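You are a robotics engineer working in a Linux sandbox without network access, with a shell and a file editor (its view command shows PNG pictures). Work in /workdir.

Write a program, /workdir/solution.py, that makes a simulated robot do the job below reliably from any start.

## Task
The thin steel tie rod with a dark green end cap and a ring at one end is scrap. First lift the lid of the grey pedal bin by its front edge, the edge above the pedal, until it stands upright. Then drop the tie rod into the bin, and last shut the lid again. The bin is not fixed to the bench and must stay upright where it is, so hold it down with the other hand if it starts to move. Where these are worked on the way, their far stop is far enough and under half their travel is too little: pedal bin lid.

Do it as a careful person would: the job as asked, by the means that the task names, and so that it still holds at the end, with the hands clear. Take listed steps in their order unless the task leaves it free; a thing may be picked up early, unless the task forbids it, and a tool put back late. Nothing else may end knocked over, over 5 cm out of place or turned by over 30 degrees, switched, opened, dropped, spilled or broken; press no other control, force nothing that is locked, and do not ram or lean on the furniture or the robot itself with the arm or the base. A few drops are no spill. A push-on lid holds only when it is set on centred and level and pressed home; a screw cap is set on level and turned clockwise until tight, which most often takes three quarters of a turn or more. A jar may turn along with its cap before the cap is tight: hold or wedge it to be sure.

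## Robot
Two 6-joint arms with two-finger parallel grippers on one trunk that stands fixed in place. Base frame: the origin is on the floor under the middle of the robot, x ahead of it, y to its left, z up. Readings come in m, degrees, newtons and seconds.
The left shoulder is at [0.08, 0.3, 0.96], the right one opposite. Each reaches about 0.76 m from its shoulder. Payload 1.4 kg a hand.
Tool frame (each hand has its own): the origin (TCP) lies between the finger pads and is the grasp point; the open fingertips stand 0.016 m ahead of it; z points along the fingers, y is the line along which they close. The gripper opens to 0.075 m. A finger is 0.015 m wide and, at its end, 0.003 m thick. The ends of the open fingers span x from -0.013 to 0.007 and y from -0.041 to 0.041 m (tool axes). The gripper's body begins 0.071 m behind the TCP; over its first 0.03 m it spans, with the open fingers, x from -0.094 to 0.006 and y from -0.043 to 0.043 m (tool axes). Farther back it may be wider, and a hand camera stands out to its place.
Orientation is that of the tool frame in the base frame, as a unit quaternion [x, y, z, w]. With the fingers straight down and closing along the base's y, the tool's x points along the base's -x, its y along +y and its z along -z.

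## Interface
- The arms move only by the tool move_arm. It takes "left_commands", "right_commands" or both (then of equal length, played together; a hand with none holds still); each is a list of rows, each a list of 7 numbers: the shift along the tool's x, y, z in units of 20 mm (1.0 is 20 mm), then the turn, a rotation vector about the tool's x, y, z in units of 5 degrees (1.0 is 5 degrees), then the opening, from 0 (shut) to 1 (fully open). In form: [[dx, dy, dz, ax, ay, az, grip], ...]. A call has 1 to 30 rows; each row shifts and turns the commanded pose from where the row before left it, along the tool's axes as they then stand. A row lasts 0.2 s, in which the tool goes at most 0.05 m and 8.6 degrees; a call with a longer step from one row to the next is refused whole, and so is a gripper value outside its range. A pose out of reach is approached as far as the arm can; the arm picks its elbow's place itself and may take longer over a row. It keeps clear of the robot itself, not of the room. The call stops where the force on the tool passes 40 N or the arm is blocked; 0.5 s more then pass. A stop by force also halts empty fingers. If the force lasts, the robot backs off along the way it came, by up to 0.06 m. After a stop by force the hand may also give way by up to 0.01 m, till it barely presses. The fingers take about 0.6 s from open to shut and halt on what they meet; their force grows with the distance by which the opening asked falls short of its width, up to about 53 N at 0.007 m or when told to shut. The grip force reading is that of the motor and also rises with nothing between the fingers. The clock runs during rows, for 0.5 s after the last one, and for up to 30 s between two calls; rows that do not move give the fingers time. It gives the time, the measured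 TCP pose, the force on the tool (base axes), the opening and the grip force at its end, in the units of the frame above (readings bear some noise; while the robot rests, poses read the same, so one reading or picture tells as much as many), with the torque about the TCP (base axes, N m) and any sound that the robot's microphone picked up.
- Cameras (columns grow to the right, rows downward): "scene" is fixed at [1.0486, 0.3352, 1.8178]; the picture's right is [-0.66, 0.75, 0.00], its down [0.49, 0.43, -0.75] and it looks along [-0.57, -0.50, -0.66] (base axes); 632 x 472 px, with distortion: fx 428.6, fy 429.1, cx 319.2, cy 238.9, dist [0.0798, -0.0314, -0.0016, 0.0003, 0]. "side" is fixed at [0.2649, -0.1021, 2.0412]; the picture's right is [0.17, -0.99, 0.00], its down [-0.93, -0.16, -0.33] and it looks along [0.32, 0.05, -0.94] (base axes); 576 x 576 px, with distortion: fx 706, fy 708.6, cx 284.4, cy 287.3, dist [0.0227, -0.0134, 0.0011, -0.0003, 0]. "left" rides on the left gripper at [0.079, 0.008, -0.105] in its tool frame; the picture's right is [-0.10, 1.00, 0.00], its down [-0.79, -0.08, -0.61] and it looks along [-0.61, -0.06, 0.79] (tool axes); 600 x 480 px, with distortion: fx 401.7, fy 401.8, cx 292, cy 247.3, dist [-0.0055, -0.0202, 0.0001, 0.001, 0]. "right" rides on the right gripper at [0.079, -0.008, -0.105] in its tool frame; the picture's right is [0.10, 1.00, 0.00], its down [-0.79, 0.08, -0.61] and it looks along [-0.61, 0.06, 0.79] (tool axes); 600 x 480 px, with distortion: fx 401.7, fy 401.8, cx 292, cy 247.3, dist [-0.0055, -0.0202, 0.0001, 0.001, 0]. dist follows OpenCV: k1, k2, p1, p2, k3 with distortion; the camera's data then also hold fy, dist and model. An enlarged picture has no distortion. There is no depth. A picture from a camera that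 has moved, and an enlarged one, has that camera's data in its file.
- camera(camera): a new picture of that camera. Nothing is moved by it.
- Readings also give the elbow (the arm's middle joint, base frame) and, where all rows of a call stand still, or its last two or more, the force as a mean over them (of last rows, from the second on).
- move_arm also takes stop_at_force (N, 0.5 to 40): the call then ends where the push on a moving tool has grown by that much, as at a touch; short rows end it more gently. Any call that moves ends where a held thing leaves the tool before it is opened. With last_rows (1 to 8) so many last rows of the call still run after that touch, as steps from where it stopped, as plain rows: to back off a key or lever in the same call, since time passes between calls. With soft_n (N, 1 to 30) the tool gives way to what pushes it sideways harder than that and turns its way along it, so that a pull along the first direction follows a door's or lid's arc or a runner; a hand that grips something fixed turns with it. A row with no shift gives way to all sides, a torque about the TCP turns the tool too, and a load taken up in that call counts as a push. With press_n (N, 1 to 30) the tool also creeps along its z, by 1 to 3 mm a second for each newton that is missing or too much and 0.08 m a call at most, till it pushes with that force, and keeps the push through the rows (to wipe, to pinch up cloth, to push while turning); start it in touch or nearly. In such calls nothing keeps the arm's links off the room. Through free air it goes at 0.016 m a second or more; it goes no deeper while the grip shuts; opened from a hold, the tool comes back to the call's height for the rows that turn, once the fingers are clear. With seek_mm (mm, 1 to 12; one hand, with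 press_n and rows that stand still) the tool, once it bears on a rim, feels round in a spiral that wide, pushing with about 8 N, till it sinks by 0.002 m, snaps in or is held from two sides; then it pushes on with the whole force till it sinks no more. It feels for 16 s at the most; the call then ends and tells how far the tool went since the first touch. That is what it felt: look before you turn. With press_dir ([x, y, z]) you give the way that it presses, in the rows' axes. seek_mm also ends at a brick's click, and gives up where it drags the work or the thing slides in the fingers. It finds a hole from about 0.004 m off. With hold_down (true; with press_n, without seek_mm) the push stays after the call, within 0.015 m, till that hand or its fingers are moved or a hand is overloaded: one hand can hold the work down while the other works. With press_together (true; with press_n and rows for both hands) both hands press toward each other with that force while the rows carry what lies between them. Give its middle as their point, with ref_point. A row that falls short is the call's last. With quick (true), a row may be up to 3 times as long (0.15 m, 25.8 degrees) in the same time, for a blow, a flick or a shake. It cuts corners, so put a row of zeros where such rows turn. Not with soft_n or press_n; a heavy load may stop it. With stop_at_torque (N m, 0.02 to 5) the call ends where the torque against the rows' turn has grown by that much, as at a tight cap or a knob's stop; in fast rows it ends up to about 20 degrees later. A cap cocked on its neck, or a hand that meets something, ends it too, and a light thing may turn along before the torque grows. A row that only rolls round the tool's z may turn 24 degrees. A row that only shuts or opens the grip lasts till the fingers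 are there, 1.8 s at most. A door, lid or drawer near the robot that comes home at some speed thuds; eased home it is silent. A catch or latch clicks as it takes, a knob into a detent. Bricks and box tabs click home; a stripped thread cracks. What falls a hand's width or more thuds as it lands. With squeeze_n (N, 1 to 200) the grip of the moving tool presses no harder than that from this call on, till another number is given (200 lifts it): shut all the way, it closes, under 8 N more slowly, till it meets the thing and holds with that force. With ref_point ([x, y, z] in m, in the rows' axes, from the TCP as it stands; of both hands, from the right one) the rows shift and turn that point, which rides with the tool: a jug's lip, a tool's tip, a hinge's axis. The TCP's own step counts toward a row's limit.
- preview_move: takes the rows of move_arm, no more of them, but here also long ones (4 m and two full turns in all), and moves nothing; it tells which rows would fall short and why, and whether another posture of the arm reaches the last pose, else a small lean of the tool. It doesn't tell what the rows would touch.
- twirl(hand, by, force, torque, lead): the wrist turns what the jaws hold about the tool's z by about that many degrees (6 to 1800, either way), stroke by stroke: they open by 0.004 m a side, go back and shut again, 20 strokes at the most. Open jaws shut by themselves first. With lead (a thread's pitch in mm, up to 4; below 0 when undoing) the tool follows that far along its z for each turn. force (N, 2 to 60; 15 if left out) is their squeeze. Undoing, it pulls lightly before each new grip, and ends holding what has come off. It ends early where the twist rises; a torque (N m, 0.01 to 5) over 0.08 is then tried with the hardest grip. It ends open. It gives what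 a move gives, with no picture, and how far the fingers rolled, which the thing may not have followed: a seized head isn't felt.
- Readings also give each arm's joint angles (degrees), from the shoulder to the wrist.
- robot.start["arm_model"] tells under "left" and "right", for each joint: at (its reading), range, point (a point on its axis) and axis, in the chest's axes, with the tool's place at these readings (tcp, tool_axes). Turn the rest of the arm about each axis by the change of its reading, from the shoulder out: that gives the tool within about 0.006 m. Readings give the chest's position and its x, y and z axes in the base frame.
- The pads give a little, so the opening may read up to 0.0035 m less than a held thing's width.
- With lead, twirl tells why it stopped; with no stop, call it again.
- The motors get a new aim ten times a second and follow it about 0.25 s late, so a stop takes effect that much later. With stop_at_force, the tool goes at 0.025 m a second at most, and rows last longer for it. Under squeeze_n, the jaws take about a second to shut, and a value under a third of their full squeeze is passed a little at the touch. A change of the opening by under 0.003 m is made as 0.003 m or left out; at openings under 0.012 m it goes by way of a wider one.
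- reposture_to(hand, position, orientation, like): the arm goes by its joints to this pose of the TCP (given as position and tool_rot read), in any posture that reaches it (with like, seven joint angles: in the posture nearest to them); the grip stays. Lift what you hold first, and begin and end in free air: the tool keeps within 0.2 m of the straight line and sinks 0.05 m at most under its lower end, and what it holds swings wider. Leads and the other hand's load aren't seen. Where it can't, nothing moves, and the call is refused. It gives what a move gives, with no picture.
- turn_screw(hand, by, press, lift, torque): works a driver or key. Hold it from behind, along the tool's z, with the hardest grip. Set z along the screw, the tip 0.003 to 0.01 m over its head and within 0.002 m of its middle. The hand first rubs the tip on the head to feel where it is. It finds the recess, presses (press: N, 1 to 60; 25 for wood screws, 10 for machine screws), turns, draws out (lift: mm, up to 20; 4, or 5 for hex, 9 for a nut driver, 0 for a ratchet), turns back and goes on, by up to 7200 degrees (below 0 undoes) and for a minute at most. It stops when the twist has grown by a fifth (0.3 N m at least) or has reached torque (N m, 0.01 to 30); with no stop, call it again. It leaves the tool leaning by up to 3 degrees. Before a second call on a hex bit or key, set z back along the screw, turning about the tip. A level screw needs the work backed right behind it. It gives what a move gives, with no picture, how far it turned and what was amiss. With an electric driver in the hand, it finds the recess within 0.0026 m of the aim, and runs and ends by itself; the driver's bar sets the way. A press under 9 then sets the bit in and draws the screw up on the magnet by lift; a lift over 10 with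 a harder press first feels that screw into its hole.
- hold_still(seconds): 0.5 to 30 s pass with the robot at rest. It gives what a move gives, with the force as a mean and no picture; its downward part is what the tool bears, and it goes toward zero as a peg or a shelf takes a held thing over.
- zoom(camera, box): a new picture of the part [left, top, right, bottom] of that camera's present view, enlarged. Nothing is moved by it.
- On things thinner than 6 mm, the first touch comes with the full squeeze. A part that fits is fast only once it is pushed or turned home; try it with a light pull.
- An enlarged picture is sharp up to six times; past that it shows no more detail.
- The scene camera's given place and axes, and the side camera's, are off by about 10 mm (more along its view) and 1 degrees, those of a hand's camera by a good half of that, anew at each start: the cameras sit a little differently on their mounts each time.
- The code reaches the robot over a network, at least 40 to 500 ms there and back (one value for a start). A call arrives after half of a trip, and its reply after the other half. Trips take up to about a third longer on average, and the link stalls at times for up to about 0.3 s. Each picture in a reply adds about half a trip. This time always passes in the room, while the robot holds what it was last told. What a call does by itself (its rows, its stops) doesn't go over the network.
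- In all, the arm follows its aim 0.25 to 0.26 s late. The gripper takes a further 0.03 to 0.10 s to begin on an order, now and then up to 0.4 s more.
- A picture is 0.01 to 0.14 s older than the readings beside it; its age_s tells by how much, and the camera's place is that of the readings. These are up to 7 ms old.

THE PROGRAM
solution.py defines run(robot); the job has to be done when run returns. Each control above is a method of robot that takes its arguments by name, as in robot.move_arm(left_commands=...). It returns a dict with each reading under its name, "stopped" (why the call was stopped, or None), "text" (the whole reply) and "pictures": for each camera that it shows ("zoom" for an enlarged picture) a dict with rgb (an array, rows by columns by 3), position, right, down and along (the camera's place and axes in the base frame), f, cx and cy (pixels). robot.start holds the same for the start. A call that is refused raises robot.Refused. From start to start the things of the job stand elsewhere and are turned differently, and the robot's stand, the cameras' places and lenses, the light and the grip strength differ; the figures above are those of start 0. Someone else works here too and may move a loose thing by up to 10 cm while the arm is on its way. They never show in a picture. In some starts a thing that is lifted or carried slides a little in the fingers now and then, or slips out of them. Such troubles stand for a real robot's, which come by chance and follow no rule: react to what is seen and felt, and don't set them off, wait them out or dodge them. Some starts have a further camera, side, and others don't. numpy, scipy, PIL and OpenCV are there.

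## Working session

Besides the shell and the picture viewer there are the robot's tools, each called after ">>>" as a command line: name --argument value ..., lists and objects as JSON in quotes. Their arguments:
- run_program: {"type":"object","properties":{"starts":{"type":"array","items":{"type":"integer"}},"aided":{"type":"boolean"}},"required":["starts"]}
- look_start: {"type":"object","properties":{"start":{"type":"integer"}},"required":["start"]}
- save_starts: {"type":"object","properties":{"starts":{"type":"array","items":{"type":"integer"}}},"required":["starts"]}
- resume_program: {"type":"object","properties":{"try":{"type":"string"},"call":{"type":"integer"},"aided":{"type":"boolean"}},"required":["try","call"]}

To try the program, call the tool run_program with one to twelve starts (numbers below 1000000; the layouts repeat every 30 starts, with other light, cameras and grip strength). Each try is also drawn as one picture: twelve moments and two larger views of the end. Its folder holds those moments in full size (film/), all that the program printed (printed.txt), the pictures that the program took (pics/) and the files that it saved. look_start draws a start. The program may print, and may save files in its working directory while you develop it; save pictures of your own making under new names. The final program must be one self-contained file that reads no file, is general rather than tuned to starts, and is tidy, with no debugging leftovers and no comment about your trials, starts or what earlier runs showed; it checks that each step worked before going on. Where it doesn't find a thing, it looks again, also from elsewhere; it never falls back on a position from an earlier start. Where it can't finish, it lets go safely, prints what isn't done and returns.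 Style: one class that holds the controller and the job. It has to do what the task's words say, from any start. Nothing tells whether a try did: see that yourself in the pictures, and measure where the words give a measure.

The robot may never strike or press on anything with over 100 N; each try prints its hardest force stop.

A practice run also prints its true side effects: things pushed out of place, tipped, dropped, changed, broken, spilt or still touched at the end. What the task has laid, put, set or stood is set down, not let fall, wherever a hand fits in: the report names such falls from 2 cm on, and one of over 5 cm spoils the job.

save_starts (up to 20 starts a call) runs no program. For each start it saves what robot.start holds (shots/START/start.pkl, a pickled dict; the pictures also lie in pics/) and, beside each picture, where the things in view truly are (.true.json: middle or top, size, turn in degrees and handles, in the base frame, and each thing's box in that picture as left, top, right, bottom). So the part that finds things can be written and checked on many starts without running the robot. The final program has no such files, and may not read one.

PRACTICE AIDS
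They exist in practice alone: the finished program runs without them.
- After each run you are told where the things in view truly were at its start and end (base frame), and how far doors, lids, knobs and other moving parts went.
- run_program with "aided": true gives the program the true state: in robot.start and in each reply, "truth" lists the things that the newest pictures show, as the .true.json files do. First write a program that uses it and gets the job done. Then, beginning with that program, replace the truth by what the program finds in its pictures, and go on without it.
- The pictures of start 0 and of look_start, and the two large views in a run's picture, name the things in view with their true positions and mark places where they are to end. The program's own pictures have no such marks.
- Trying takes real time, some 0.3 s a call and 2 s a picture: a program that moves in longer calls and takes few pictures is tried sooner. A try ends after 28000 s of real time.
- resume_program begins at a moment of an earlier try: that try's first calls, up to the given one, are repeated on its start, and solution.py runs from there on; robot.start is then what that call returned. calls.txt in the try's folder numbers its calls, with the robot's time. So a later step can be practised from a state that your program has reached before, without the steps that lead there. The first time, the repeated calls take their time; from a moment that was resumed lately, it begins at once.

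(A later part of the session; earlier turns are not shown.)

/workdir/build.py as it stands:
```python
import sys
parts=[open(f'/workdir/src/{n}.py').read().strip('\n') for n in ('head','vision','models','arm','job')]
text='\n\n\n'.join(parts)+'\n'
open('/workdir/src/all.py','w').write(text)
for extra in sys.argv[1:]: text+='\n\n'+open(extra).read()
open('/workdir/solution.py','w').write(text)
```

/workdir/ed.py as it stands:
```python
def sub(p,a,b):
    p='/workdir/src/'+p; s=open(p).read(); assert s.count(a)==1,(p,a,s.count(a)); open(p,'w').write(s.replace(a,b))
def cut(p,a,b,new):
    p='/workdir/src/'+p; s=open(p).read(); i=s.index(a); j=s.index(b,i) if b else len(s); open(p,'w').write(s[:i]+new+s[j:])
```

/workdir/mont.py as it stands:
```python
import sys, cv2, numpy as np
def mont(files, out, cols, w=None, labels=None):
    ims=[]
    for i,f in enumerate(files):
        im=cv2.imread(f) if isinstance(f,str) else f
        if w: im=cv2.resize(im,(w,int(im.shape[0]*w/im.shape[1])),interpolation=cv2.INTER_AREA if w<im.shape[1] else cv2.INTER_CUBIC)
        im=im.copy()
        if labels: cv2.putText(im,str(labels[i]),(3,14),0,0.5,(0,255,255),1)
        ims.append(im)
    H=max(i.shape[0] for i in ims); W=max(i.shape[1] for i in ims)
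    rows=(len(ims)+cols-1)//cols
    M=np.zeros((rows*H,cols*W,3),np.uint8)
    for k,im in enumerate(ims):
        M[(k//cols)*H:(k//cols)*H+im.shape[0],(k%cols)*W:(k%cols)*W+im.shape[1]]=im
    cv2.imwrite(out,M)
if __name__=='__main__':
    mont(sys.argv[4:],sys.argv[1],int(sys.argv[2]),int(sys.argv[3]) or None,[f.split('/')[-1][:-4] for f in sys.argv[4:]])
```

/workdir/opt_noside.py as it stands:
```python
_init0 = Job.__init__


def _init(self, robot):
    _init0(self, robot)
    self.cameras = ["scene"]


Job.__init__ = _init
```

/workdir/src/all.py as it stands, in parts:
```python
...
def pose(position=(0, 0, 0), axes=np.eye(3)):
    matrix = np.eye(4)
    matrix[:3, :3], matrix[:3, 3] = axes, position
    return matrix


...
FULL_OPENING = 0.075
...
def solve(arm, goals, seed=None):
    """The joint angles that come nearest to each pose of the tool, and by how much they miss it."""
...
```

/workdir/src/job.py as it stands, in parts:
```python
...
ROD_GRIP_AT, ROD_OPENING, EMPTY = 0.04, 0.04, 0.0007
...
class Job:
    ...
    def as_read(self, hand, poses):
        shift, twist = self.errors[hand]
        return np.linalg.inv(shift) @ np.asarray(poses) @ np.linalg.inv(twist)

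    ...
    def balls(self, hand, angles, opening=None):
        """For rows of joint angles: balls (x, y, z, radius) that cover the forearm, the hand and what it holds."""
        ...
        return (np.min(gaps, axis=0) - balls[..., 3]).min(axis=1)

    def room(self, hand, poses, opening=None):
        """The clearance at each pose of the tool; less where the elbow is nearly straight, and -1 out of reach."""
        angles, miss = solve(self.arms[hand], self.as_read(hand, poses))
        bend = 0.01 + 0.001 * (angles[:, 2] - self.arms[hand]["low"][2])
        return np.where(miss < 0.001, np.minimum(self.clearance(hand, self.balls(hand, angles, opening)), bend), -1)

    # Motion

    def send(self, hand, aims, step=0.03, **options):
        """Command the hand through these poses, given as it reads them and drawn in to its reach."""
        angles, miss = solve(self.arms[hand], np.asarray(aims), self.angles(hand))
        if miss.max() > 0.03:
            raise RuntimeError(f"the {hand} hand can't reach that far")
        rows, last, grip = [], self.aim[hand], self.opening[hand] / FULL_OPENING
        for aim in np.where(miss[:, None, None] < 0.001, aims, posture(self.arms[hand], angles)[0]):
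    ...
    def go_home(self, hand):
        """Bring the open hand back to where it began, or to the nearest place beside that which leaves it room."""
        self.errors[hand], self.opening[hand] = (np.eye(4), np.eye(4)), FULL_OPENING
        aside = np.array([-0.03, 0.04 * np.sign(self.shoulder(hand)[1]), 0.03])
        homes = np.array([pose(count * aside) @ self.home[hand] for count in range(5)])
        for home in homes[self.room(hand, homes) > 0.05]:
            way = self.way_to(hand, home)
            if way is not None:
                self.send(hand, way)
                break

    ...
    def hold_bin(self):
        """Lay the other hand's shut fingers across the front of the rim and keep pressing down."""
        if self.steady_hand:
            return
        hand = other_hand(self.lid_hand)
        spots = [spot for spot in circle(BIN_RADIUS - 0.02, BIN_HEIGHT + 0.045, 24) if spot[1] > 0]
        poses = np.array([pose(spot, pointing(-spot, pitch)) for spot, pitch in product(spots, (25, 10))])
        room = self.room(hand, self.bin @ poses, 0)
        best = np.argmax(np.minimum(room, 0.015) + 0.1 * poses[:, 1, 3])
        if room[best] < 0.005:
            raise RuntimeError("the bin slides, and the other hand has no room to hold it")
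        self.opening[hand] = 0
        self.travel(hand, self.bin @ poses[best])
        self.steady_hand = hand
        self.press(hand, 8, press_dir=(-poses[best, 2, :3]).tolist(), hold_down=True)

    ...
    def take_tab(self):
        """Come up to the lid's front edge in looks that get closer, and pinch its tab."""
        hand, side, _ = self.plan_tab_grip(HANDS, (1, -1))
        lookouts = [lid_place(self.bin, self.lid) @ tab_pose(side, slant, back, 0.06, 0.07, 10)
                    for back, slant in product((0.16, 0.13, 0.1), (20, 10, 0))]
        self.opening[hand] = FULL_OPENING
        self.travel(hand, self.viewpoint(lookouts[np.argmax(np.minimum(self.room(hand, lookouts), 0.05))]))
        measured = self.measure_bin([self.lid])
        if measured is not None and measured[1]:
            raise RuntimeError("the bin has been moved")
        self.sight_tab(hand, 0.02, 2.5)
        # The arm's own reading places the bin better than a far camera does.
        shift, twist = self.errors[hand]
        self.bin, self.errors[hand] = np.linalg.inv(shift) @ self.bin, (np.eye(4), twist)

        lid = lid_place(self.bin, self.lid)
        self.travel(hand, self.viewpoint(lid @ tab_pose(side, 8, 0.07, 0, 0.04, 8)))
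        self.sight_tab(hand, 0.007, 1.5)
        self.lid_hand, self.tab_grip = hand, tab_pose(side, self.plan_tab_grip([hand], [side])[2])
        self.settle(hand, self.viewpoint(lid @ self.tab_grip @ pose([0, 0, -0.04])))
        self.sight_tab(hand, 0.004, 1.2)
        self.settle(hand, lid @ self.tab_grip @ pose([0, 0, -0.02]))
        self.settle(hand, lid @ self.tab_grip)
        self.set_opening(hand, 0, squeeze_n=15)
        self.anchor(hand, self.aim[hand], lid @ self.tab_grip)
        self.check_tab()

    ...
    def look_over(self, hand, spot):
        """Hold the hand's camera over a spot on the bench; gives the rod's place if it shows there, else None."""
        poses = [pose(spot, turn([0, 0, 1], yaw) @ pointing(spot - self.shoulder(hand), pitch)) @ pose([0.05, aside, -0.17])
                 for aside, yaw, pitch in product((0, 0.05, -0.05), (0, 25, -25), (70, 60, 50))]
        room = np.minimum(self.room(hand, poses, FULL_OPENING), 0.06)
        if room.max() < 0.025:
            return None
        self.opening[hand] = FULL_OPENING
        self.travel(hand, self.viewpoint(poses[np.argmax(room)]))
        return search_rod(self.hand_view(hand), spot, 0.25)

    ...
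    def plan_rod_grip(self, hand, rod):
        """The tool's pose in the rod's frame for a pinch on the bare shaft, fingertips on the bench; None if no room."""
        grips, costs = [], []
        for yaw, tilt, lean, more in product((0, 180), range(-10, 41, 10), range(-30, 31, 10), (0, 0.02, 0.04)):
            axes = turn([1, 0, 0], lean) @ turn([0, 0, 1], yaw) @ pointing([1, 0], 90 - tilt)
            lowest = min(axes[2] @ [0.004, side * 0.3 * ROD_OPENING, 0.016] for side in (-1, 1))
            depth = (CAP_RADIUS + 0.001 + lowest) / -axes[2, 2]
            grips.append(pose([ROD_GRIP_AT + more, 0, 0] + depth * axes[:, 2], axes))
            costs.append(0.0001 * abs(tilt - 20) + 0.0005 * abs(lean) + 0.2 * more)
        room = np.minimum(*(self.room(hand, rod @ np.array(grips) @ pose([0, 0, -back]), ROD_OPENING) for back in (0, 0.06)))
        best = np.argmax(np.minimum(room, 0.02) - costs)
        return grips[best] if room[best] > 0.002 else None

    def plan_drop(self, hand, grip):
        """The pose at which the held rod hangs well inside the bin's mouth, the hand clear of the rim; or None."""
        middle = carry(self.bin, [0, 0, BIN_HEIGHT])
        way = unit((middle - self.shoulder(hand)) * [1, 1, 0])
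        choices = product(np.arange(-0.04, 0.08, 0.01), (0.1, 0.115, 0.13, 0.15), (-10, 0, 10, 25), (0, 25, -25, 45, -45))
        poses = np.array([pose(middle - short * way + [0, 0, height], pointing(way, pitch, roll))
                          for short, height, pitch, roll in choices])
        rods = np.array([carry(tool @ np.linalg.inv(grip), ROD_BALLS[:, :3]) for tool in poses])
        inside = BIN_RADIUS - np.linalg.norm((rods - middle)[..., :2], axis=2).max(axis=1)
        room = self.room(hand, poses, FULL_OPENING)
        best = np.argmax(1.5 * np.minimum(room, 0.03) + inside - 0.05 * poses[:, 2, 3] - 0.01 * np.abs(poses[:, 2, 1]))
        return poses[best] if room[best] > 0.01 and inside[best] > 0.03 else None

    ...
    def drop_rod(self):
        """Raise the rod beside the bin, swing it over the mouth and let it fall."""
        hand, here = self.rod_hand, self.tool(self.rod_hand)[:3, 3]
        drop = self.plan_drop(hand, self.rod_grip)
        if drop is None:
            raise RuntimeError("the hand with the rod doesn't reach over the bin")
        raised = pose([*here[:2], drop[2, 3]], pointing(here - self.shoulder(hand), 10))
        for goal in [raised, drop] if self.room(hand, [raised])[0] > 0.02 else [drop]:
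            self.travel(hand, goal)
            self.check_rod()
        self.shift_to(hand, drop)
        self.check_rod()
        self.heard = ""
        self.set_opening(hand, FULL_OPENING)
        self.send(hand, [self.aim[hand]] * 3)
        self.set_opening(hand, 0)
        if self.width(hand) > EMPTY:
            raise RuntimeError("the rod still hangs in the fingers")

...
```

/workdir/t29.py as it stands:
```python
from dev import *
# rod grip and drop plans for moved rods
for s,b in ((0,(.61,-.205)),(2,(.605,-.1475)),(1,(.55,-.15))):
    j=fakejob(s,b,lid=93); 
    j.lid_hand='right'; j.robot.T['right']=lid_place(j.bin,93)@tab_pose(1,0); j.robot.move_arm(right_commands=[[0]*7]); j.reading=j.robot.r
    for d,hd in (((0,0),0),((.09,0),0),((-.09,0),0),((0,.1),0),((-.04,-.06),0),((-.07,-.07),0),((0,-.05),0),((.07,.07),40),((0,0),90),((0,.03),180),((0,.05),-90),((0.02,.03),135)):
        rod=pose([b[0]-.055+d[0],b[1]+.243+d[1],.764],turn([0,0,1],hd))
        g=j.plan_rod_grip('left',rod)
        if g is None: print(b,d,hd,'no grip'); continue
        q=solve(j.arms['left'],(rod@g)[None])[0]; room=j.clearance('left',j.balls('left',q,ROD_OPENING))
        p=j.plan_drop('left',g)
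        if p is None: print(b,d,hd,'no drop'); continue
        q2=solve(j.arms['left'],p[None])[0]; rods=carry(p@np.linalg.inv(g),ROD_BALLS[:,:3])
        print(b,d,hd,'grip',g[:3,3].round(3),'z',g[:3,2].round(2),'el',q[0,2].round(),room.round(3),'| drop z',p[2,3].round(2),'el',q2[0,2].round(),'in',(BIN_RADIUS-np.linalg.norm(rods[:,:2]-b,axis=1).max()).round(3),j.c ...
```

```bash
cd /workdir; python3 - <<'EOF'
from ed import *
cut('job.py','    def room(','    # Motion','''    def room(self, hand, poses, enough, opening=None):
        """The clearance at each pose of the tool, up to enough; less with a nearly straight elbow, -1 out of reach."""
        angles, miss = solve(self.arms[hand], self.as_read(hand, poses))
        stretch = 0.001 * np.maximum(self.arms[hand]["low"][2] + 12 - angles[:, 2], 0)
        clearance = self.clearance(hand, self.balls(hand, angles, opening))
        return np.where(miss < 0.001, np.minimum(clearance, enough) - stretch, -1)

''')
sub('job.py','homes[self.room(hand, homes) > 0.05]','homes[self.room(hand, homes, 0.06) > 0.05]')
sub('job.py','''        room = self.room(hand, self.bin @ poses, 0)
        best = np.argmax(np.minimum(room, 0.015) + 0.1''','''        room = self.room(hand, self.bin @ poses, 0.02, 0)
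        best = np.argmax(room + 0.1''')
sub('job.py','np.argmax(np.minimum(self.room(hand, lookouts), 0.05))','np.argmax(self.room(hand, lookouts, 0.05))')
sub('job.py','room = np.minimum(self.room(hand, poses, FULL_OPENING), 0.06)','room = self.room(hand, poses, 0.06, FULL_OPENING)')
sub('job.py','''        room = np.minimum(*(self.room(hand, rod @ np.array(grips) @ pose([0, 0, -back]), ROD_OPENING) for back in (0, 0.06)))
        best = np.argmax(np.minimum(room, 0.02) - costs)''','''        room = np.minimum(*(self.room(hand, rod @ grips @ pose([0, 0, -back]), 0.02, ROD_OPENING) for back in (0, 0.06)))
        best = np.argmax(room - costs)''')
sub('job.py','''        room = self.room(hand, poses, FULL_OPENING)
        best = np.argmax(1.5 * np.minimum(room, 0.03) + inside - 0.05 * poses[:, 2, 3] - 0.01 * np.abs(poses[:, 2, 1]))
        return poses[best] if room[best] > 0.01 and inside[best] > 0.03 else None''','''        room = self.room(hand, poses, 0.035, FULL_OPENING)
        best = np.argmax(2 * room + inside - 0.05 * poses[:, 2, 3] - 0.01 * np.abs(poses[:, 2, 1]))
        return poses[best] if room[best] > 0.012 and inside[best] > 0.025 else None''')
sub('job.py','self.room(hand, [raised])[0] > 0.02','self.room(hand, [raised], 0.04)[0] > 0.02')
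sub('job.py','(0.1, 0.115, 0.13, 0.15), (-10, 0, 10, 25), (0, 25, -25, 45, -45))','np.arange(0.1, 0.165, 0.01), (0, 12, 25), (0, 25, -25, 45, -45))')
EOF
python3 t29.py | cut -c1-150 | awk 'NR<=4||NR==13||NR==14||NR==25||NR==6'
```

```text
(0.61, -0.205) (0, 0) 0 no drop
(0.61, -0.205) (0.09, 0) 0 no drop
(0.61, -0.205) (-0.09, 0) 0 grip [0.039 0.    0.001] z [ 0.34  0.   -0.94] el 66.0 [0.039] | drop z 1.2 el 41.0 in 0.032 [0.037]
(0.61, -0.205) (0, 0.1) 0 grip [0.039 0.    0.001] z [ 0.34  0.   -0.94] el 41.0 [0.093] | drop z 1.2 el 41.0 in 0.032 [0.037]
(0.61, -0.205) (-0.07, -0.07) 0 no drop
(0.605, -0.1475) (0, 0) 0 grip [0.039 0.001 0.003] z [ 0.34 -0.16 -0.93] el 46.0 [0.018] | drop z 1.23 el 41.0 in 0.054 [0.036]
(0.605, -0.1475) (0.09, 0) 0 grip [0.039 0.    0.002] z [ 0.64 -0.13 -0.75] el 38.0 [0.023] | drop z 1.21 el 36.0 in 0.049 [0.04]
(0.55, -0.15) (0, 0) 0 grip [0.039 0.001 0.003] z [ 0.34 -0.16 -0.93] el 75.0 [0.018] | drop z 1.23 el 41.0 in 0.094 [0.036]
```

```bash
cd /workdir; python3 - <<'EOF'
from ed import *
sub('job.py','product(np.arange(-0.04, 0.08, 0.01), np.arange(0.1, 0.165, 0.01), (0, 12, 25), (0, 25, -25, 45, -45))','product(np.arange(-0.02, 0.07, 0.01), np.arange(0.1, 0.165, 0.01), (-20, -10, 0, 15), range(-60, 61, 20))')
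EOF
sed -i "s/'| drop z',p\[2,3\].round(2)/'| drop z',p[2,3].round(3),p[2,:3].round(2)/" t29.py; time python3 t29.py | cut -c1-170 | awk 'NR<=4||NR==13||NR==14||NR==25||NR==6||NR==9'
```

```text
(0.61, -0.205) (0, 0) 0 grip [0.038 0.    0.003] z [ 0.5  -0.15 -0.85] el 55.0 [0.018] | drop z 1.255 [-0.94  0.    0.34] el 38.0 in 0.066 [0.035]
(0.61, -0.205) (0.09, 0) 0 grip [0.036 0.002 0.004] z [ 0.64 -0.38 -0.66] el 40.0 [0.044] | drop z 1.255 [-0.94  0.    0.34] el 38.0 in 0.056 [0.035]
(0.61, -0.205) (-0.09, 0) 0 grip [0.039 0.    0.001] z [ 0.34  0.   -0.94] el 66.0 [0.039] | drop z 1.255 [-0.94  0.    0.34] el 38.0 in 0.077 [0.035]
(0.61, -0.205) (0, 0.1) 0 grip [0.039 0.    0.001] z [ 0.34  0.   -0.94] el 41.0 [0.093] | drop z 1.255 [-0.94  0.    0.34] el 38.0 in 0.077 [0.035]
(0.61, -0.205) (-0.07, -0.07) 0 grip [ 0.04  0.   -0.  ] z [ 0.64  0.   -0.77] el 70.0 [0.016] | drop z 1.255 [-0.94  0.    0.34] el 38.0 in 0.05 [0.035]
(0.61, -0.205) (0, 0) 90 grip [ 0.04  -0.     0.001] z [-0.5   0.   -0.87] el 48.0 [0.064] | drop z 1.255 [-0.94  0.    0.34] el 38.0 in 0.067 [0.035]
(0.605, -0.1475) (0, 0) 0 grip [0.039 0.001 0.003] z [ 0.34 -0.16 -0.93] el 46.0 [0.018] | drop z 1.255 [-0.94  0.    0.34] el 39.0 in 0.119 [0.035]
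(0.605, -0.1475) (0.09, 0) 0 grip [0.039 0.    0.002] z [ 0.64 -0.13 -0.75] el 38.0 [0.023] | drop z 1.255 [-0.94  0.    0.34] el 39.0 in 0.092 [0.035]
(0.55, -0.15) (0, 0) 0 grip [0.039 0.001 0.003] z [ 0.34 -0.16 -0.93] el 75.0 [0.018] | drop z 1.255 [-0.94  0.    0.34] el 58.0 in 0.123 [0.035]
real	0m34.165s
user	0m28.640s
sys	0m5.120s
```

```bash
cd /workdir; python3 - <<'EOF'
from ed import *
sub('job.py','np.arange(0.1, 0.165, 0.01), (-20, -10, 0, 15), range(-60, 61, 20))','np.arange(0.1, 0.175, 0.01), (-20, -10, 0, 15), (0, 40, -40))')
EOF
python3 t29.py | cut -c1-170 | awk 'NR==1||NR==13||NR==25'; python3 build.py log.py opt_noside.py
```

```text
(0.61, -0.205) (0, 0) 0 grip [0.038 0.    0.003] z [ 0.5  -0.15 -0.85] el 55.0 [0.018] | drop z 1.255 [-0.94  0.    0.34] el 38.0 in 0.066 [0.035]
(0.605, -0.1475) (0, 0) 0 grip [0.039 0.001 0.003] z [ 0.34 -0.16 -0.93] el 46.0 [0.018] | drop z 1.255 [-0.94  0.    0.34] el 39.0 in 0.119 [0.035]
(0.55, -0.15) (0, 0) 0 grip [0.039 0.001 0.003] z [ 0.34 -0.16 -0.93] el 75.0 [0.018] | drop z 1.255 [-0.94  0.    0.34] el 58.0 in 0.123 [0.035]
```

>>> run_program --starts '[30,33,36,38,39,40,41,42]'

```text
start 30: the program ran to its end; ended at 126 s after 61 calls; force stops 0; side effects: none; picture: runs/011_start30/film.png
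truly, at the start (base frame, m): pedal bin lid middle [0.6, -0.199, 1.113], turned to -0.0 degrees (shut 0.0, open 94.0); handle tie rod middle [0.572, 0.043, 0.764], turned -90.0 degrees; pedal bin middle [0.6, -0.2, 0.922], turned -180.0 degrees; tie rod end cap middle [0.545, 0.043, 0.764], slid to 0.0002 (shut 0.0, open 0.08); pedal middle [0.6, -0.05, 0.789], turned to -0.0 degrees (shut 0.0, open 6.0)
truly, at the end (base frame, m): pedal bin lid middle [0.602, -0.201, 1.113], turned to -0.0 degrees (shut 0.0, open 94.0); handle tie rod middle [0.618, -0.233, 0.788], turned -146.0 degrees; pedal bin middle [0.602, -0.202, 0.922], turned -179.0 degrees; tie rod end cap middle [0.603, -0.211, 0.788], slid to -0.0 (shut 0.0, open 0.08); pedal middle [0.599, -0.052, 0.789], turned to -0.0 degrees (shut 0.0, open 6.0); wok handle middle [0.822, 0.33, 0.811], turned -74.0 degrees
truly, parts that move: pedal bin lid turns from 0 (shut) to 94 (open) degrees: -0 at the start, -0 to 92.4 on the way, -0 at the end; tie rod end cap slides from 0 (shut) to 80 (open) mm: 0.2 at the start, -0 to 1.6 on the way, -0 at the end; pedal turns from 0 (shut) to 6 (open) degrees: -0 at the start, -0 to -0 on the way, -0 at the end
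The tie rod is in the bin and the lid is shut.

start 33: the program ran to its end; ended at 130 s after 60 calls; force stops 0; side effects: none; picture: runs/011_start33/film.png
truly, at the start (base frame, m): pedal bin lid middle [0.6, -0.199, 1.113], turned to -0.0 degrees (shut 0.0, open 94.0); handle tie rod middle [0.572, 0.043, 0.764], turned -90.0 degrees; pedal bin middle [0.6, -0.2, 0.922], turned -180.0 degrees; tie rod end cap middle [0.545, 0.043, 0.764], slid to 0.0002 (shut 0.0, open 0.08); pedal middle [0.6, -0.05, 0.789], turned to -0.0 degrees (shut 0.0, open 6.0); wok handle middle [0.822, 0.33, 0.811], turned -74.0 degrees
truly, at the end (base frame, m): pedal bin lid middle [0.6, -0.199, 1.113], turned to -0.0 degrees (shut 0.0, open 94.0); handle tie rod middle [0.622, -0.235, 0.788], turned -136.0 degrees; pedal bin middle [0.6, -0.2, 0.922], turned 180.0 degrees; tie rod end cap middle [0.603, -0.216, 0.788], slid to -0.0 (shut 0.0, open 0.08); pedal middle [0.601, -0.05, 0.789], turned to -0.0 degrees (shut 0.0, open 6.0); wok handle middle [0.822, 0.33, 0.811], turned -74.0 degrees; nut middle [0.828, 0.245, 0.815], turned 16.0 degrees
truly, parts that move: pedal bin lid turns from 0 (shut) to 94 (open) degrees: -0 at the start, -0 to 92.4 on the way, -0 at the end; tie rod end cap slides from 0 (shut) to 80 (open) mm: 0.2 at the start, -0 to 0.2 on the way, -0 at the end; pedal turns from 0 (shut) to 6 (open) degrees: -0 at the start, -0 to -0 on the way, -0 at the end
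The tie rod is in the bin and the lid is shut.

start 36: the program ran to its end; ended at 122 s after 58 calls; force stops 0; side effects: none; picture: runs/011_start36/film.png
truly, at the start (base frame, m): pedal bin lid middle [0.6, -0.199, 1.113], turned to -0.0 degrees (shut 0.0, open 94.0); handle tie rod middle [0.572, 0.043, 0.764], turned -90.0 degrees; pedal bin middle [0.6, -0.2, 0.922], turned -180.0 degrees; tie rod end cap middle [0.545, 0.043, 0.764], slid to 0.0002 (shut 0.0, open 0.08); pedal middle [0.6, -0.05, 0.789], turned to -0.0 degrees (shut 0.0, open 6.0); wok handle middle [0.822, 0.33, 0.811], turned -74.0 degrees
truly, at the end (base frame, m): pedal bin lid middle [0.6, -0.199, 1.113], turned to -0.0 degrees (shut 0.0, open 94.0); handle tie rod middle [0.627, -0.234, 0.788], turned -160.0 degrees; pedal bin middle [0.6, -0.2, 0.922], turned 180.0 degrees; tie rod end cap middle [0.62, -0.215, 0.788], slid to 0.0068 (shut 0.0, open 0.08); pedal middle [0.601, -0.05, 0.789], turned to -0.0 degrees (shut 0.0, open 6.0); wok handle middle [0.822, 0.33, 0.811], turned -74.0 degrees; nut middle [0.828, 0.245, 0.815], turned 16.0 degrees
truly, parts that move: pedal bin lid turns from 0 (shut) to 94 (open) degrees: -0 at the start, -0 to 92.7 on the way, -0 at the end; tie rod end cap slides from 0 (shut) to 80 (open) mm: 0.2 at the start, -0 to 6.8 on the way, 6.8 at the end; pedal turns from 0 (shut) to 6 (open) degrees: -0 at the start, -0 to -0 on the way, -0 at the end
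The tie rod is in the bin and the lid is shut.

start 38: the program ran to its end; ended at 149 s after 60 calls; force stops 0; side effects: none; picture: runs/011_start38/film.png
truly, at the start (base frame, m): pedal bin lid middle [0.6, -0.149, 1.113], turned to -0.0 degrees (shut 0.0, open 94.0); handle tie rod middle [0.572, 0.093, 0.764], turned -90.0 degrees; pedal bin middle [0.6, -0.15, 0.922], turned -180.0 degrees; tie rod end cap middle [0.545, 0.093, 0.764], slid to 0.0002 (shut 0.0, open 0.08); pedal middle [0.6, 0.0, 0.789], turned to -0.0 degrees (shut 0.0, open 6.0); eye bolt middle [0.789, -0.238, 0.77], turned -90.0 degrees; eye bolt middle [0.788, -0.188, 0.796], turned -90.0 degrees; eye bolt middle [0.78, -0.155, 0.791], turned -90.0 degrees; eye bolt middle [0.807, -0.205, 0.77], turned -90.0 degrees; wok handle middle [0.822, 0.38, 0.811], turned -74.0 degrees; eye bolt middle [0.801, -0.138, 0.77], turned -90.0 degrees
truly, at the end (base frame, m): pedal bin lid middle [0.601, -0.149, 1.113], turned to -0.0 degrees (shut 0.0, open 94.0); handle tie rod middle [0.631, -0.17, 0.788], turned -121.0 degrees; pedal bin middle [0.601, -0.15, 0.922], turned 180.0 degrees; tie rod end cap middle [0.624, -0.166, 0.788], slid to 0.0191 (shut 0.0, open 0.08); pedal middle [0.601, 0.0, 0.789], turned to -0.0 degrees (shut 0.0, open 6.0); nut middle [0.828, 0.295, 0.815], turned 16.0 degrees; wok handle middle [0.822, 0.38, 0.811], turned -74.0 degrees
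truly, parts that move: pedal bin lid turns from 0 (shut) to 94 (open) degrees: -0 at the start, -0 to 91.3 on the way, -0 at the end; tie rod end cap slides from 0 (shut) to 80 (open) mm: 0.2 at the start, -0 to 19.1 on the way, 19.1 at the end; pedal turns from 0 (shut) to 6 (open) degrees: -0 at the start, -0 to -0 on the way, -0 at the end
The tie rod is in the bin and the lid is shut.

start 39: the program ran to its end; ended at 148 s after 68 calls; force stops 0; side effects: none; picture: runs/011_start39/film.png
truly, at the start (base frame, m): pedal bin lid middle [0.6, -0.199, 1.113], turned to -0.0 degrees (shut 0.0, open 94.0); handle tie rod middle [0.572, 0.043, 0.764], turned -90.0 degrees; pedal bin middle [0.6, -0.2, 0.922], turned -180.0 degrees; tie rod end cap middle [0.545, 0.043, 0.764], slid to 0.0002 (shut 0.0, open 0.08); pedal middle [0.6, -0.05, 0.789], turned to -0.0 degrees (shut 0.0, open 6.0); wok handle middle [0.822, 0.33, 0.811], turned -74.0 degrees; nut middle [0.828, 0.245, 0.815], turned 16.0 degrees
truly, at the end (base frame, m): pedal bin lid middle [0.599, -0.201, 1.113], turned to -0.0 degrees (shut 0.0, open 94.0); handle tie rod middle [0.572, 0.043, 0.764], turned -90.0 degrees; pedal bin middle [0.599, -0.202, 0.922], turned 178.0 degrees; tie rod end cap middle [0.545, 0.043, 0.764], slid to 0.0002 (shut 0.0, open 0.08); pedal middle [0.603, -0.052, 0.789], turned to -0.0 degrees (shut 0.0, open 6.0); wok handle middle [0.822, 0.33, 0.811], turned -74.0 degrees
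truly, parts that move: pedal bin lid turns from 0 (shut) to 94 (open) degrees: -0 at the start, -0 to 92.7 on the way, -0 at the end; tie rod end cap slides from 0 (shut) to 80 (open) mm: 0.2 at the start, 0.2 to 0.2 on the way, 0.2 at the end; pedal turns from 0 (shut) to 6 (open) degrees: -0 at the start, -0 to -0 on the way, -0 at the end
discard_rod: the rod doesn't lie where the hand can take it
discard_rod: the rod doesn't lie where the hand can take it
discard_rod: the rod doesn't lie where the hand can take it
discard_rod: the rod doesn't lie where the hand can take it
discard_rod: the rod doesn't lie where the hand can take it
discard_rod: the rod doesn't lie where the hand can take it
Not done: drop the tie rod into the bin

start 40: the program ran to its end; ended at 129 s after 63 calls; force stops 0; side effects: none; picture: runs/011_start40/film.png
truly, at the start (base frame, m): pedal bin lid middle [0.55, -0.149, 1.113], turned to -0.0 degrees (shut 0.0, open 94.0); handle tie rod middle [0.522, 0.093, 0.764], turned -90.0 degrees; pedal bin middle [0.55, -0.15, 0.922], turned -180.0 degrees; tie rod end cap middle [0.495, 0.093, 0.764], slid to 0.0002 (shut 0.0, open 0.08); pedal middle [0.55, 0.0, 0.789], turned to -0.0 degrees (shut 0.0, open 6.0); wok handle middle [0.772, 0.38, 0.811], turned -74.0 degrees; eye bolt middle [0.739, -0.238, 0.77], turned -90.0 degrees
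truly, at the end (base frame, m): pedal bin lid middle [0.55, -0.149, 1.113], turned to -0.0 degrees (shut 0.0, open 94.0); handle tie rod middle [0.578, -0.133, 0.792], turned -30.0 degrees; pedal bin middle [0.55, -0.15, 0.922], turned 180.0 degrees; tie rod end cap middle [0.574, -0.138, 0.79], slid to 0.0207 (shut 0.0, open 0.08); pedal middle [0.551, 0.0, 0.789], turned to -0.0 degrees (shut 0.0, open 6.0); nut middle [0.778, 0.295, 0.815], turned 16.0 degrees; wok handle middle [0.772, 0.38, 0.811], turned -74.0 degrees; nut middle [0.796, 0.295, 0.803], turned 16.0 degrees
truly, parts that move: pedal bin lid turns from 0 (shut) to 94 (open) degrees: -0 at the start, -0 to 93.3 on the way, -0 at the end; tie rod end cap slides from 0 (shut) to 80 (open) mm: 0.2 at the start, -0 to 20.7 on the way, 20.7 at the end; pedal turns from 0 (shut) to 6 (open) degrees: -0 at the start, -0 to -0 on the way, -0 at the end
The tie rod is in the bin and the lid is shut.

start 41: the program ran to its end; ended at 158 s after 75 calls; force stops 1, the hardest at 40 N; side effects: none; picture: runs/011_start41/film.png
truly, at the start (base frame, m): pedal bin lid middle [0.6, -0.149, 1.113], turned to -0.0 degrees (shut 0.0, open 94.0); handle tie rod middle [0.572, 0.093, 0.764], turned -90.0 degrees; pedal bin middle [0.6, -0.15, 0.922], turned -180.0 degrees; tie rod end cap middle [0.545, 0.093, 0.764], slid to 0.0002 (shut 0.0, open 0.08); pedal middle [0.6, 0.0, 0.789], turned to -0.0 degrees (shut 0.0, open 6.0); eye bolt middle [0.789, -0.238, 0.77], turned -90.0 degrees; eye bolt middle [0.788, -0.188, 0.796], turned -90.0 degrees; eye bolt middle [0.78, -0.155, 0.791], turned -90.0 degrees; wok handle middle [0.822, 0.38, 0.811], turned -74.0 degrees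; eye bolt middle [0.801, -0.138, 0.77], turned -90.0 degrees
truly, at the end (base frame, m): pedal bin lid middle [0.602, -0.155, 1.113], turned to -0.0 degrees (shut 0.0, open 94.0); handle tie rod middle [0.636, -0.151, 0.788], turned -119.0 degrees; pedal bin middle [0.602, -0.157, 0.922], turned -177.0 degrees; tie rod end cap middle [0.63, -0.148, 0.788], slid to 0.0205 (shut 0.0, open 0.08); pedal middle [0.595, -0.007, 0.789], turned to -0.0 degrees (shut 0.0, open 6.0); nut middle [0.828, 0.295, 0.815], turned 16.0 degrees; wok handle middle [0.822, 0.38, 0.811], turned -74.0 degrees
truly, parts that move: pedal bin lid turns from 0 (shut) to 94 (open) degrees: -0 at the start, -0 to 89.6 on the way, -0 at the end; tie rod end cap slides from 0 (shut) to 80 (open) mm: 0.2 at the start, -0 to 20.6 on the way, 20.5 at the end; pedal turns from 0 (shut) to 6 (open) degrees: -0 at the start, -0 to -0 on the way, -0 at the end
discard_rod: the left hand was stopped: stopped in row 1 (left hand): the force on the tool passed its limit at 40 N (the readings are from after the stop); the commanded pose is now the measured one
The tie rod is in the bin and the lid is shut.

start 42: the program ran to its end; ended at 139 s after 72 calls; force stops 0; side effects: none; picture: runs/011_start42/film.png
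truly, at the start (base frame, m): pedal bin lid middle [0.6, -0.199, 1.113], turned to -0.0 degrees (shut 0.0, open 94.0); handle tie rod middle [0.572, 0.043, 0.764], turned -90.0 degrees; pedal bin middle [0.6, -0.2, 0.922], turned -180.0 degrees; tie rod end cap middle [0.545, 0.043, 0.764], slid to 0.0002 (shut 0.0, open 0.08); pedal middle [0.6, -0.05, 0.789], turned to -0.0 degrees (shut 0.0, open 6.0); wok handle middle [0.822, 0.33, 0.811], turned -74.0 degrees
truly, at the end (base frame, m): pedal bin lid middle [0.6, -0.199, 1.113], turned to -0.0 degrees (shut 0.0, open 94.0); handle tie rod middle [0.634, -0.225, 0.788], turned -136.0 degrees; pedal bin middle [0.6, -0.2, 0.922], turned 180.0 degrees; tie rod end cap middle [0.619, -0.211, 0.788], slid to 0.0065 (shut 0.0, open 0.08); pedal middle [0.601, -0.05, 0.789], turned to -0.0 degrees (shut 0.0, open 6.0); wok handle middle [0.822, 0.33, 0.811], turned -74.0 degrees
truly, parts that move: pedal bin lid turns from 0 (shut) to 94 (open) degrees: -0 at the start, -0 to 92.6 on the way, -0 at the end; tie rod end cap slides from 0 (shut) to 80 (open) mm: 0.2 at the start, -0 to 6.7 on the way, 6.5 at the end; pedal turns from 0 (shut) to 6 (open) degrees: -0 at the start, -0 to -0 on the way, -0 at the end
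discard_rod: the rod isn't between the fingers
The tie rod is in the bin and the lid is shut.
```

```bash
cd /workdir; python3 summ.py 011 | cut -c1-300; echo; grep -E "look_over|plan_rod_grip|sight_tab" runs/011_start39/log.txt | head -8 | sed 's/| tool.* err/err/' | cut -c1-240; echo; for s in 41 42; do grep -E "look_over|plan_rod_grip|sight_rod|settle\(left|press|set_opening\(left|pick_rod|travel\(left" runs/011_start$s/log.txt | head -19 | sed 's/ err .* q / q /; s/cpu [0-9.]* //' | cut -c1-200; echo; done
```

```text
30 | cams1 | tab 85/82/79 85/84/79 79/55/89 | w050 025 | lid 0.18 42.6 58.7 75.5 92.2 76.0 59.6 45.0 0.09 -0.0 | minall 80 | Fmax 11 | rod 70/88/63 67/71/66 | dz 7 F4 q57 | 
33 | cams1 | tab 80/83/70 81/78/74 73/41/93 | w049 027 | lid 0.33 41.8 58.0 74.5 92.2 76.1 59.8 44.7 0.36 0.15 | minall 79 | Fmax 9 | rod 71/86/54 74/83/73 | dz 13 F4 q53 | 
36 | cams1 | tab 83/85/81 85/85/79 72/36/83 | w050 022 | lid 0.29 42.0 58.6 75.4 93.5 76.3 60.2 45.0 0.32 0.35 | minall 73 | Fmax 8 | rod 71/84/55 80/84/81 | dz 20 F5 q64 | 
38 | cams1 | tab 84/81/85 88/87/86 80/55/94 | w048 025 | lid -0.1 41.8 58.1 74.6 91.4 75.8 59.7 44.8 -0.0 -0.1 | minall 84 | Fmax 7 | rod 76/89/75 68/72/69 | dz 12 F5 q48 | 
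39 | cams1 | tab 87/82/88 87/87/83 68/46/94 | w050 750 750 750 750 750 750 | lid 0.28 42.1 58.1 75.0 92.5 76.2 59.5 44.9 0.32 0.37 | minall 75 | Fmax 11 | rod 71/82/59 35/38/24 35/28/30 37/45/36 44/35/30 35/31/25 36/33/34 | ERR12
40 | cams1 | tab 87/86/88 85/82/80 78/66/64 | w050 027 | lid 0.14 42.0 58.2 76.1 93.6 77.1 60.3 45.0 0.20 0.19 | minall 81 | Fmax 12 | rod 56/36/73 76/80/81 75/80/77 | dz 15 F5 q71 | 
41 | cams1 | tab 91/86/86 86/84/82 78/58/82 | w050 094 026 | lid 0.00 41.5 58.3 73.3 89.8 70.9 57.1 42.1 0.14 0.23 | minall 77 | Fmax 10 | rod 80/80/85 68/68/70 62/63/77 | dz 27 F6 q55 | dz 20 F6 q52 | ERR3
42 | cams1 | tab 83/69/80 85/84/79 76/44/94 | w048 000 025 | lid 0.22 42.4 59.0 75.2 92.1 76.3 60.2 45.4 0.34 0.20 | minall 81 | Fmax 9 | rod 73/93/61 75/83/85 75/84/87 | dz 19 F7 q65 | dz 19 F4 q54 | ERR2

  14.5       sight_tab(right,0.02,2.5) -> None cpu 0.7 err [ 29.4 -11.8   1. ] [-1.2  0.7 -1.7] q [ 50   3  94  23 159 -61] seen all:0.87 band:0.93 body:0.74 lid:0.82 pedal:0.93 rim:0.96 tab:0.88 bin P[0.6128, -0.2106, 0.7654]h-1.1 lid 0.0
  19.5       sight_tab(right,0.007,1.5) -> None cpu 0.6 err [ 1.3  2.8 -1.6] [-1.9  0.5 -1.7] q [ 50  13  94  -6 148 -78] seen all:0.87 band:0.87 body:0.86 lid:0.87 rim:0.94 tab:0.83 bin P[0.5833, -0.1988, 0.7644]h-1.1 lid 0.0
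  24.6       sight_tab(right,0.004,1.2) -> None cpu 0.5 err [ 2.8  1.  -4. ] [-2.3  0.3 -1.7] q [ 45  18 111 -42 136 -90] seen all:0.68 band:0.78 body:0.69 lid:0.46 rim:0.70 tab:0.94 bin P[0.5833, -0.1988, 0.7644]h-1.1 lid 0.0
  53.8     plan_rod_grip(left,P[0.5281, 0.043, 0.7767]h-0.6) -> P[0.0388, 0.0006, 0.0032]h-52.8 cpu 0.2 err [0. 0. 0.] [0. 0. 0.] q [ 0 27 91 62 90  0]
  59.6     look_over(left,[0.5281,0.04302,0.7767]) -> None cpu 2.2 err [0. 0. 0.] [0. 0. 0.] q [28 26 86 48 89 -2] seen all:0.35 cap:0.38 eye:0.47 ring:0.34 shaft:0.24
  64.6     plan_rod_grip(left,P[0.5281, 0.043, 0.7768]h-0.6) -> P[0.0388, 0.0006, 0.0032]h-52.8 cpu 0.2 err [0. 0. 0.] [0. 0. 0.] q [ 0 27 91 61 90  0]
  70.2     look_over(left,[0.5281,0.04298,0.7768]) -> None cpu 2.0 err [0. 0. 0.] [0. 0. 0.] q [27 27 82 52 89 -2] seen all:0.35 cap:0.28 eye:0.43 ring:0.41 shaft:0.30
  75.7     plan_rod_grip(left,P[0.5281, 0.043, 0.7768]h-0.6) -> P[0.0388, 0.0006, 0.0032]h-52.8 cpu 0.2 err [0. 0. 0.] [0. 0. 0.] q [ 0 27 91 61 90  0]

  53.8     plan_rod_grip(left,P[0.5619, 0.0886, 0.7528]h0.8) -> P[0.0384, 0.0005, 0.0027]h-36.2 | tool [0.399 0.297 0.886] F [ 0.   0.1 -0.2] w 0.0750 q [ 0 27 93 60 90  0]
  60.0       travel(left,P[0.4656, 0.1308, 0.8954]h-23.7) -> None | tool [0.462 0.133 0.896] F [-7.6  3.2 -0.4] w 0.0750 q [22 30 86 44 90 -1]
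  60.0     look_over(left,[0.5619,0.08855,0.7528]) -> P[0.5706, 0.0711, 0.7548]h-1.3 | tool [0.462 0.133 0.896] F [-7.6  3.2 -0.4] w 0.0750 q [22 30 86 44 90 -1] seen all:0.68 cap:0.68 eye:0.60 ring:0
  60.0     plan_rod_grip(left,P[0.5706, 0.0711, 0.7548]h-1.3) -> P[0.0378, 0.003, 0.0052]h-113.3 | tool [0.462 0.133 0.896] F [-7.6  3.2 -0.4] w 0.0750 q [22 30 86 44 90 -1]
  63.5     travel(left,P[0.5886, 0.1019, 0.8088]h-114.6) -> None | tool [0.587 0.102 0.812] F [-11.8   1.7   1. ] w 0.0400 q [12 60 60 33 67 22]
  63.5     sight_rod(left) -> None | tool [0.587 0.102 0.812] F [-11.8   1.7   1. ] w 0.0400 q [12 60 60 33 67 22] rod P[0.568, 0.08, 0.7548]h-1.3
  67.3     settle(left,P[0.5969, 0.0951, 0.7819]h-114.6) -> None | tool [0.601 0.095 0.784] F [12.3 -1.9  2.1] w 0.0398 q [13 65 57 29 67 22]
  70.9     press(left,3) -> None | tool [0.601 0.094 0.782] F [-9.   3.5  6. ] w 0.0400 q [13 66 55 30 67 23]
  72.0     set_opening(left,0) -> !! RuntimeError the left hand was stopped: stopped in row 1 (left hand): the force on the tool passed its limit at 40 N (the readings are from after the stop); the co
  72.0   pick_rod(left) -> !! RuntimeError the left hand was stopped: stopped in row 1 (left hand): the force on the tool passed its limit at 40 N (the readings are from after the stop); the commanded
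  77.3     plan_rod_grip(left,P[0.5416, 0.1144, 0.7537]h-1.4) -> P[0.0395, 0.0, 0.0014]h0.0 | tool [0.398 0.296 0.882] F [ 1.4 -1.  -0.6] w 0.0750 q [ 1 27 94 59 90  0]
  82.1       travel(left,P[0.4524, 0.1586, 0.907]h-21.9) -> None | tool [0.449 0.162 0.899] F [ 4.4 -0.4 -1.3] w 0.0750 q [20 25 92 45 90 -2]
  82.1     look_over(left,[0.5416,0.1144,0.7537]) -> P[0.5514, 0.0971, 0.7541]h-4.3 | tool [0.449 0.162 0.899] F [ 4.4 -0.4 -1.3] w 0.0750 q [20 25 92 45 90 -2] seen all:0.62 cap:0.63 eye:0.53 ring:0.
  82.1     plan_rod_grip(left,P[0.5514, 0.0971, 0.7541]h-4.3) -> P[0.0388, 0.0006, 0.0032]h-52.8 | tool [0.449 0.162 0.899] F [ 4.4 -0.4 -1.3] w 0.0750 q [20 25 92 45 90 -2]
  86.0     travel(left,P[0.5704, 0.1061, 0.8128]h-57.1) -> None | tool [0.57  0.106 0.817] F [-11.2   4.4   0.6] w 0.0400 q [18 58 56 44 86 16]
  86.0     sight_rod(left) -> None | tool [0.57  0.106 0.817] F [-11.2   4.4   0.6] w 0.0400 q [18 58 56 44 86 16] rod P[0.546, 0.112, 0.7541]h-4.3
  89.9     settle(left,P[0.5759, 0.1148, 0.7823]h-57.1) -> None | tool [0.575 0.115 0.779] F [-3.7  1.7  0.2] w 0.0400 q [17 62 57 39 86 16]
  93.4     press(left,3) -> None | tool [0.579 0.113 0.774] F [-13.2   4.7   5.9] w 0.0400 q [17 65 52 41 86 16]
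  94.8     set_opening(left,0) -> None | tool [0.586 0.112 0.774] F [-6.3  3.2  4.7] w 0.0026 q [17 65 52 40 86 16]

  45.7     plan_rod_grip(left,P[0.5383, 0.0495, 0.7658]h-0.6) -> P[0.0388, 0.0006, 0.0032]h-52.8 | tool [0.4   0.302 0.885] F [-0.6 -0.3  0.4] w 0.0750 q [ 0 27 93 60 90  0]
  51.0       travel(left,P[0.446, 0.0999, 0.9084]h-28.7) -> None | tool [0.444 0.102 0.909] F [-5.5  3.9 -1.6] w 0.0750 q [27 28 86 47 90 -1]
  51.0     look_over(left,[0.5383,0.04952,0.7658]) -> P[0.575, 0.0207, 0.7654]h-4.1 | tool [0.444 0.102 0.909] F [-5.5  3.9 -1.6] w 0.0750 q [27 28 86 47 90 -1] seen all:0.75 cap:0.83 eye:0.56 ring:0.
  51.0     plan_rod_grip(left,P[0.575, 0.0207, 0.7654]h-4.1) -> P[0.0368, 0.0027, 0.0047]h-90.0 | tool [0.444 0.102 0.909] F [-5.5  3.9 -1.6] w 0.0750 q [27 28 86 47 90 -1]
  54.2     travel(left,P[0.5839, 0.0488, 0.8152]h-94.1) -> None | tool [0.584 0.048 0.819] F [-8.7  2.1  0.4] w 0.0400 q [19 53 73 15 74 28]
  54.2     sight_rod(left) -> None | tool [0.584 0.048 0.819] F [-8.7  2.1  0.4] w 0.0400 q [19 53 73 15 74 28] rod P[0.566, 0.028, 0.7654]h-4.1
  57.3     settle(left,P[0.5903, 0.0407, 0.7904]h-94.1) -> None | tool [0.592 0.04  0.791] F [ 1.5 -0.2  0.8] w 0.0400 q [19 59 69 13 74 29]
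  60.7     press(left,3) -> None | tool [0.599 0.033 0.784] F [-11.6   6.1   6.7] w 0.0400 q [20 62 65 14 74 30]
  61.9     set_opening(left,0) -> None | tool [0.604 0.031 0.786] F [-1.8  1.   3.2] w 0.0000 q [20 62 65 13 74 30]
  63.8   pick_rod(left) -> !! RuntimeError the rod isn't between the fingers | tool [0.594 0.032 0.837] F [-0.1  0.5 -1.7] w 0.0000 q [20 57 61 24 74 30]
  68.1     plan_rod_grip(left,P[0.5376, 0.049, 0.7638]h-10.6) -> P[0.0382, 0.0016, 0.0045]h-90.0 | tool [0.403 0.297 0.889] F [ 5.3 -0.7  0.2] w 0.0746 q [ 0 26 92 60 89  0]
  72.8       travel(left,P[0.4543, 0.1035, 0.9172]h-28.7) -> None | tool [0.453 0.102 0.929] F [-6.4  3.9 -1.1] w 0.0746 q [27 28 81 50 90 -1]
  72.8     look_over(left,[0.5376,0.04901,0.7638]) -> P[0.5762, 0.0223, 0.7643]h-13.3 | tool [0.453 0.102 0.929] F [-6.4  3.9 -1.1] w 0.0746 q [27 28 81 50 90 -1] seen all:0.75 cap:0.84 eye:0.51 ring:
  72.8     plan_rod_grip(left,P[0.5762, 0.0223, 0.7643]h-13.3) -> P[0.0368, 0.0027, 0.0047]h-90.0 | tool [0.453 0.102 0.929] F [-6.4  3.9 -1.1] w 0.0746 q [27 28 81 50 90 -1]
  75.8     travel(left,P[0.5895, 0.0487, 0.814]h-103.3) -> None | tool [0.592 0.045 0.83 ] F [-1.8  0.1  1.3] w 0.0396 q [18 57 62 23 68 20]
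  75.8     sight_rod(left) -> None | tool [0.592 0.045 0.83 ] F [-1.8  0.1  1.3] w 0.0396 q [18 57 62 23 68 20] rod P[0.57, 0.026, 0.7643]h-13.3
  79.1     settle(left,P[0.596, 0.0347, 0.7893]h-103.3) -> None | tool [0.597 0.033 0.79 ] F [-7.   3.7  1.9] w 0.0396 q [19 63 60 19 68 21]
  82.5     press(left,3) -> None | tool [0.609 0.026 0.783] F [-8.   4.7  4.2] w 0.0396 q [19 68 54 21 68 22]
  83.5     set_opening(left,0) -> None | tool [0.608 0.024 0.779] F [-6.6  3.3  2.2] w 0.0025 q [19 68 53 21 68 22]
```

```bash
cd /workdir/runs; f(){ ls 011_start$1/pics/*_left.png | sed -n "$2"; }; python3 ../mont.py /tmp/m.png 3 560 $(f 39 2p) $(f 41 2,3p) $(f 42 2,3p) $(ls 011_start41/film/* | sed -n 7p); ls 011_start41/film; grep -n "7[0-3]\.[0-9] s" 011_start41/calls.txt
```

```text
00_0s.png
01_15s.png
02_27s.png
03_42s.png
04_55s.png
05_65s.png
06_78s.png
07_93s.png
08_109s.png
09_120s.png
10_140s.png
11_158s.png
35:35 70.9 s move_arm
36:36 72.0 s move_arm
37:37 73.5 s move_arm
```

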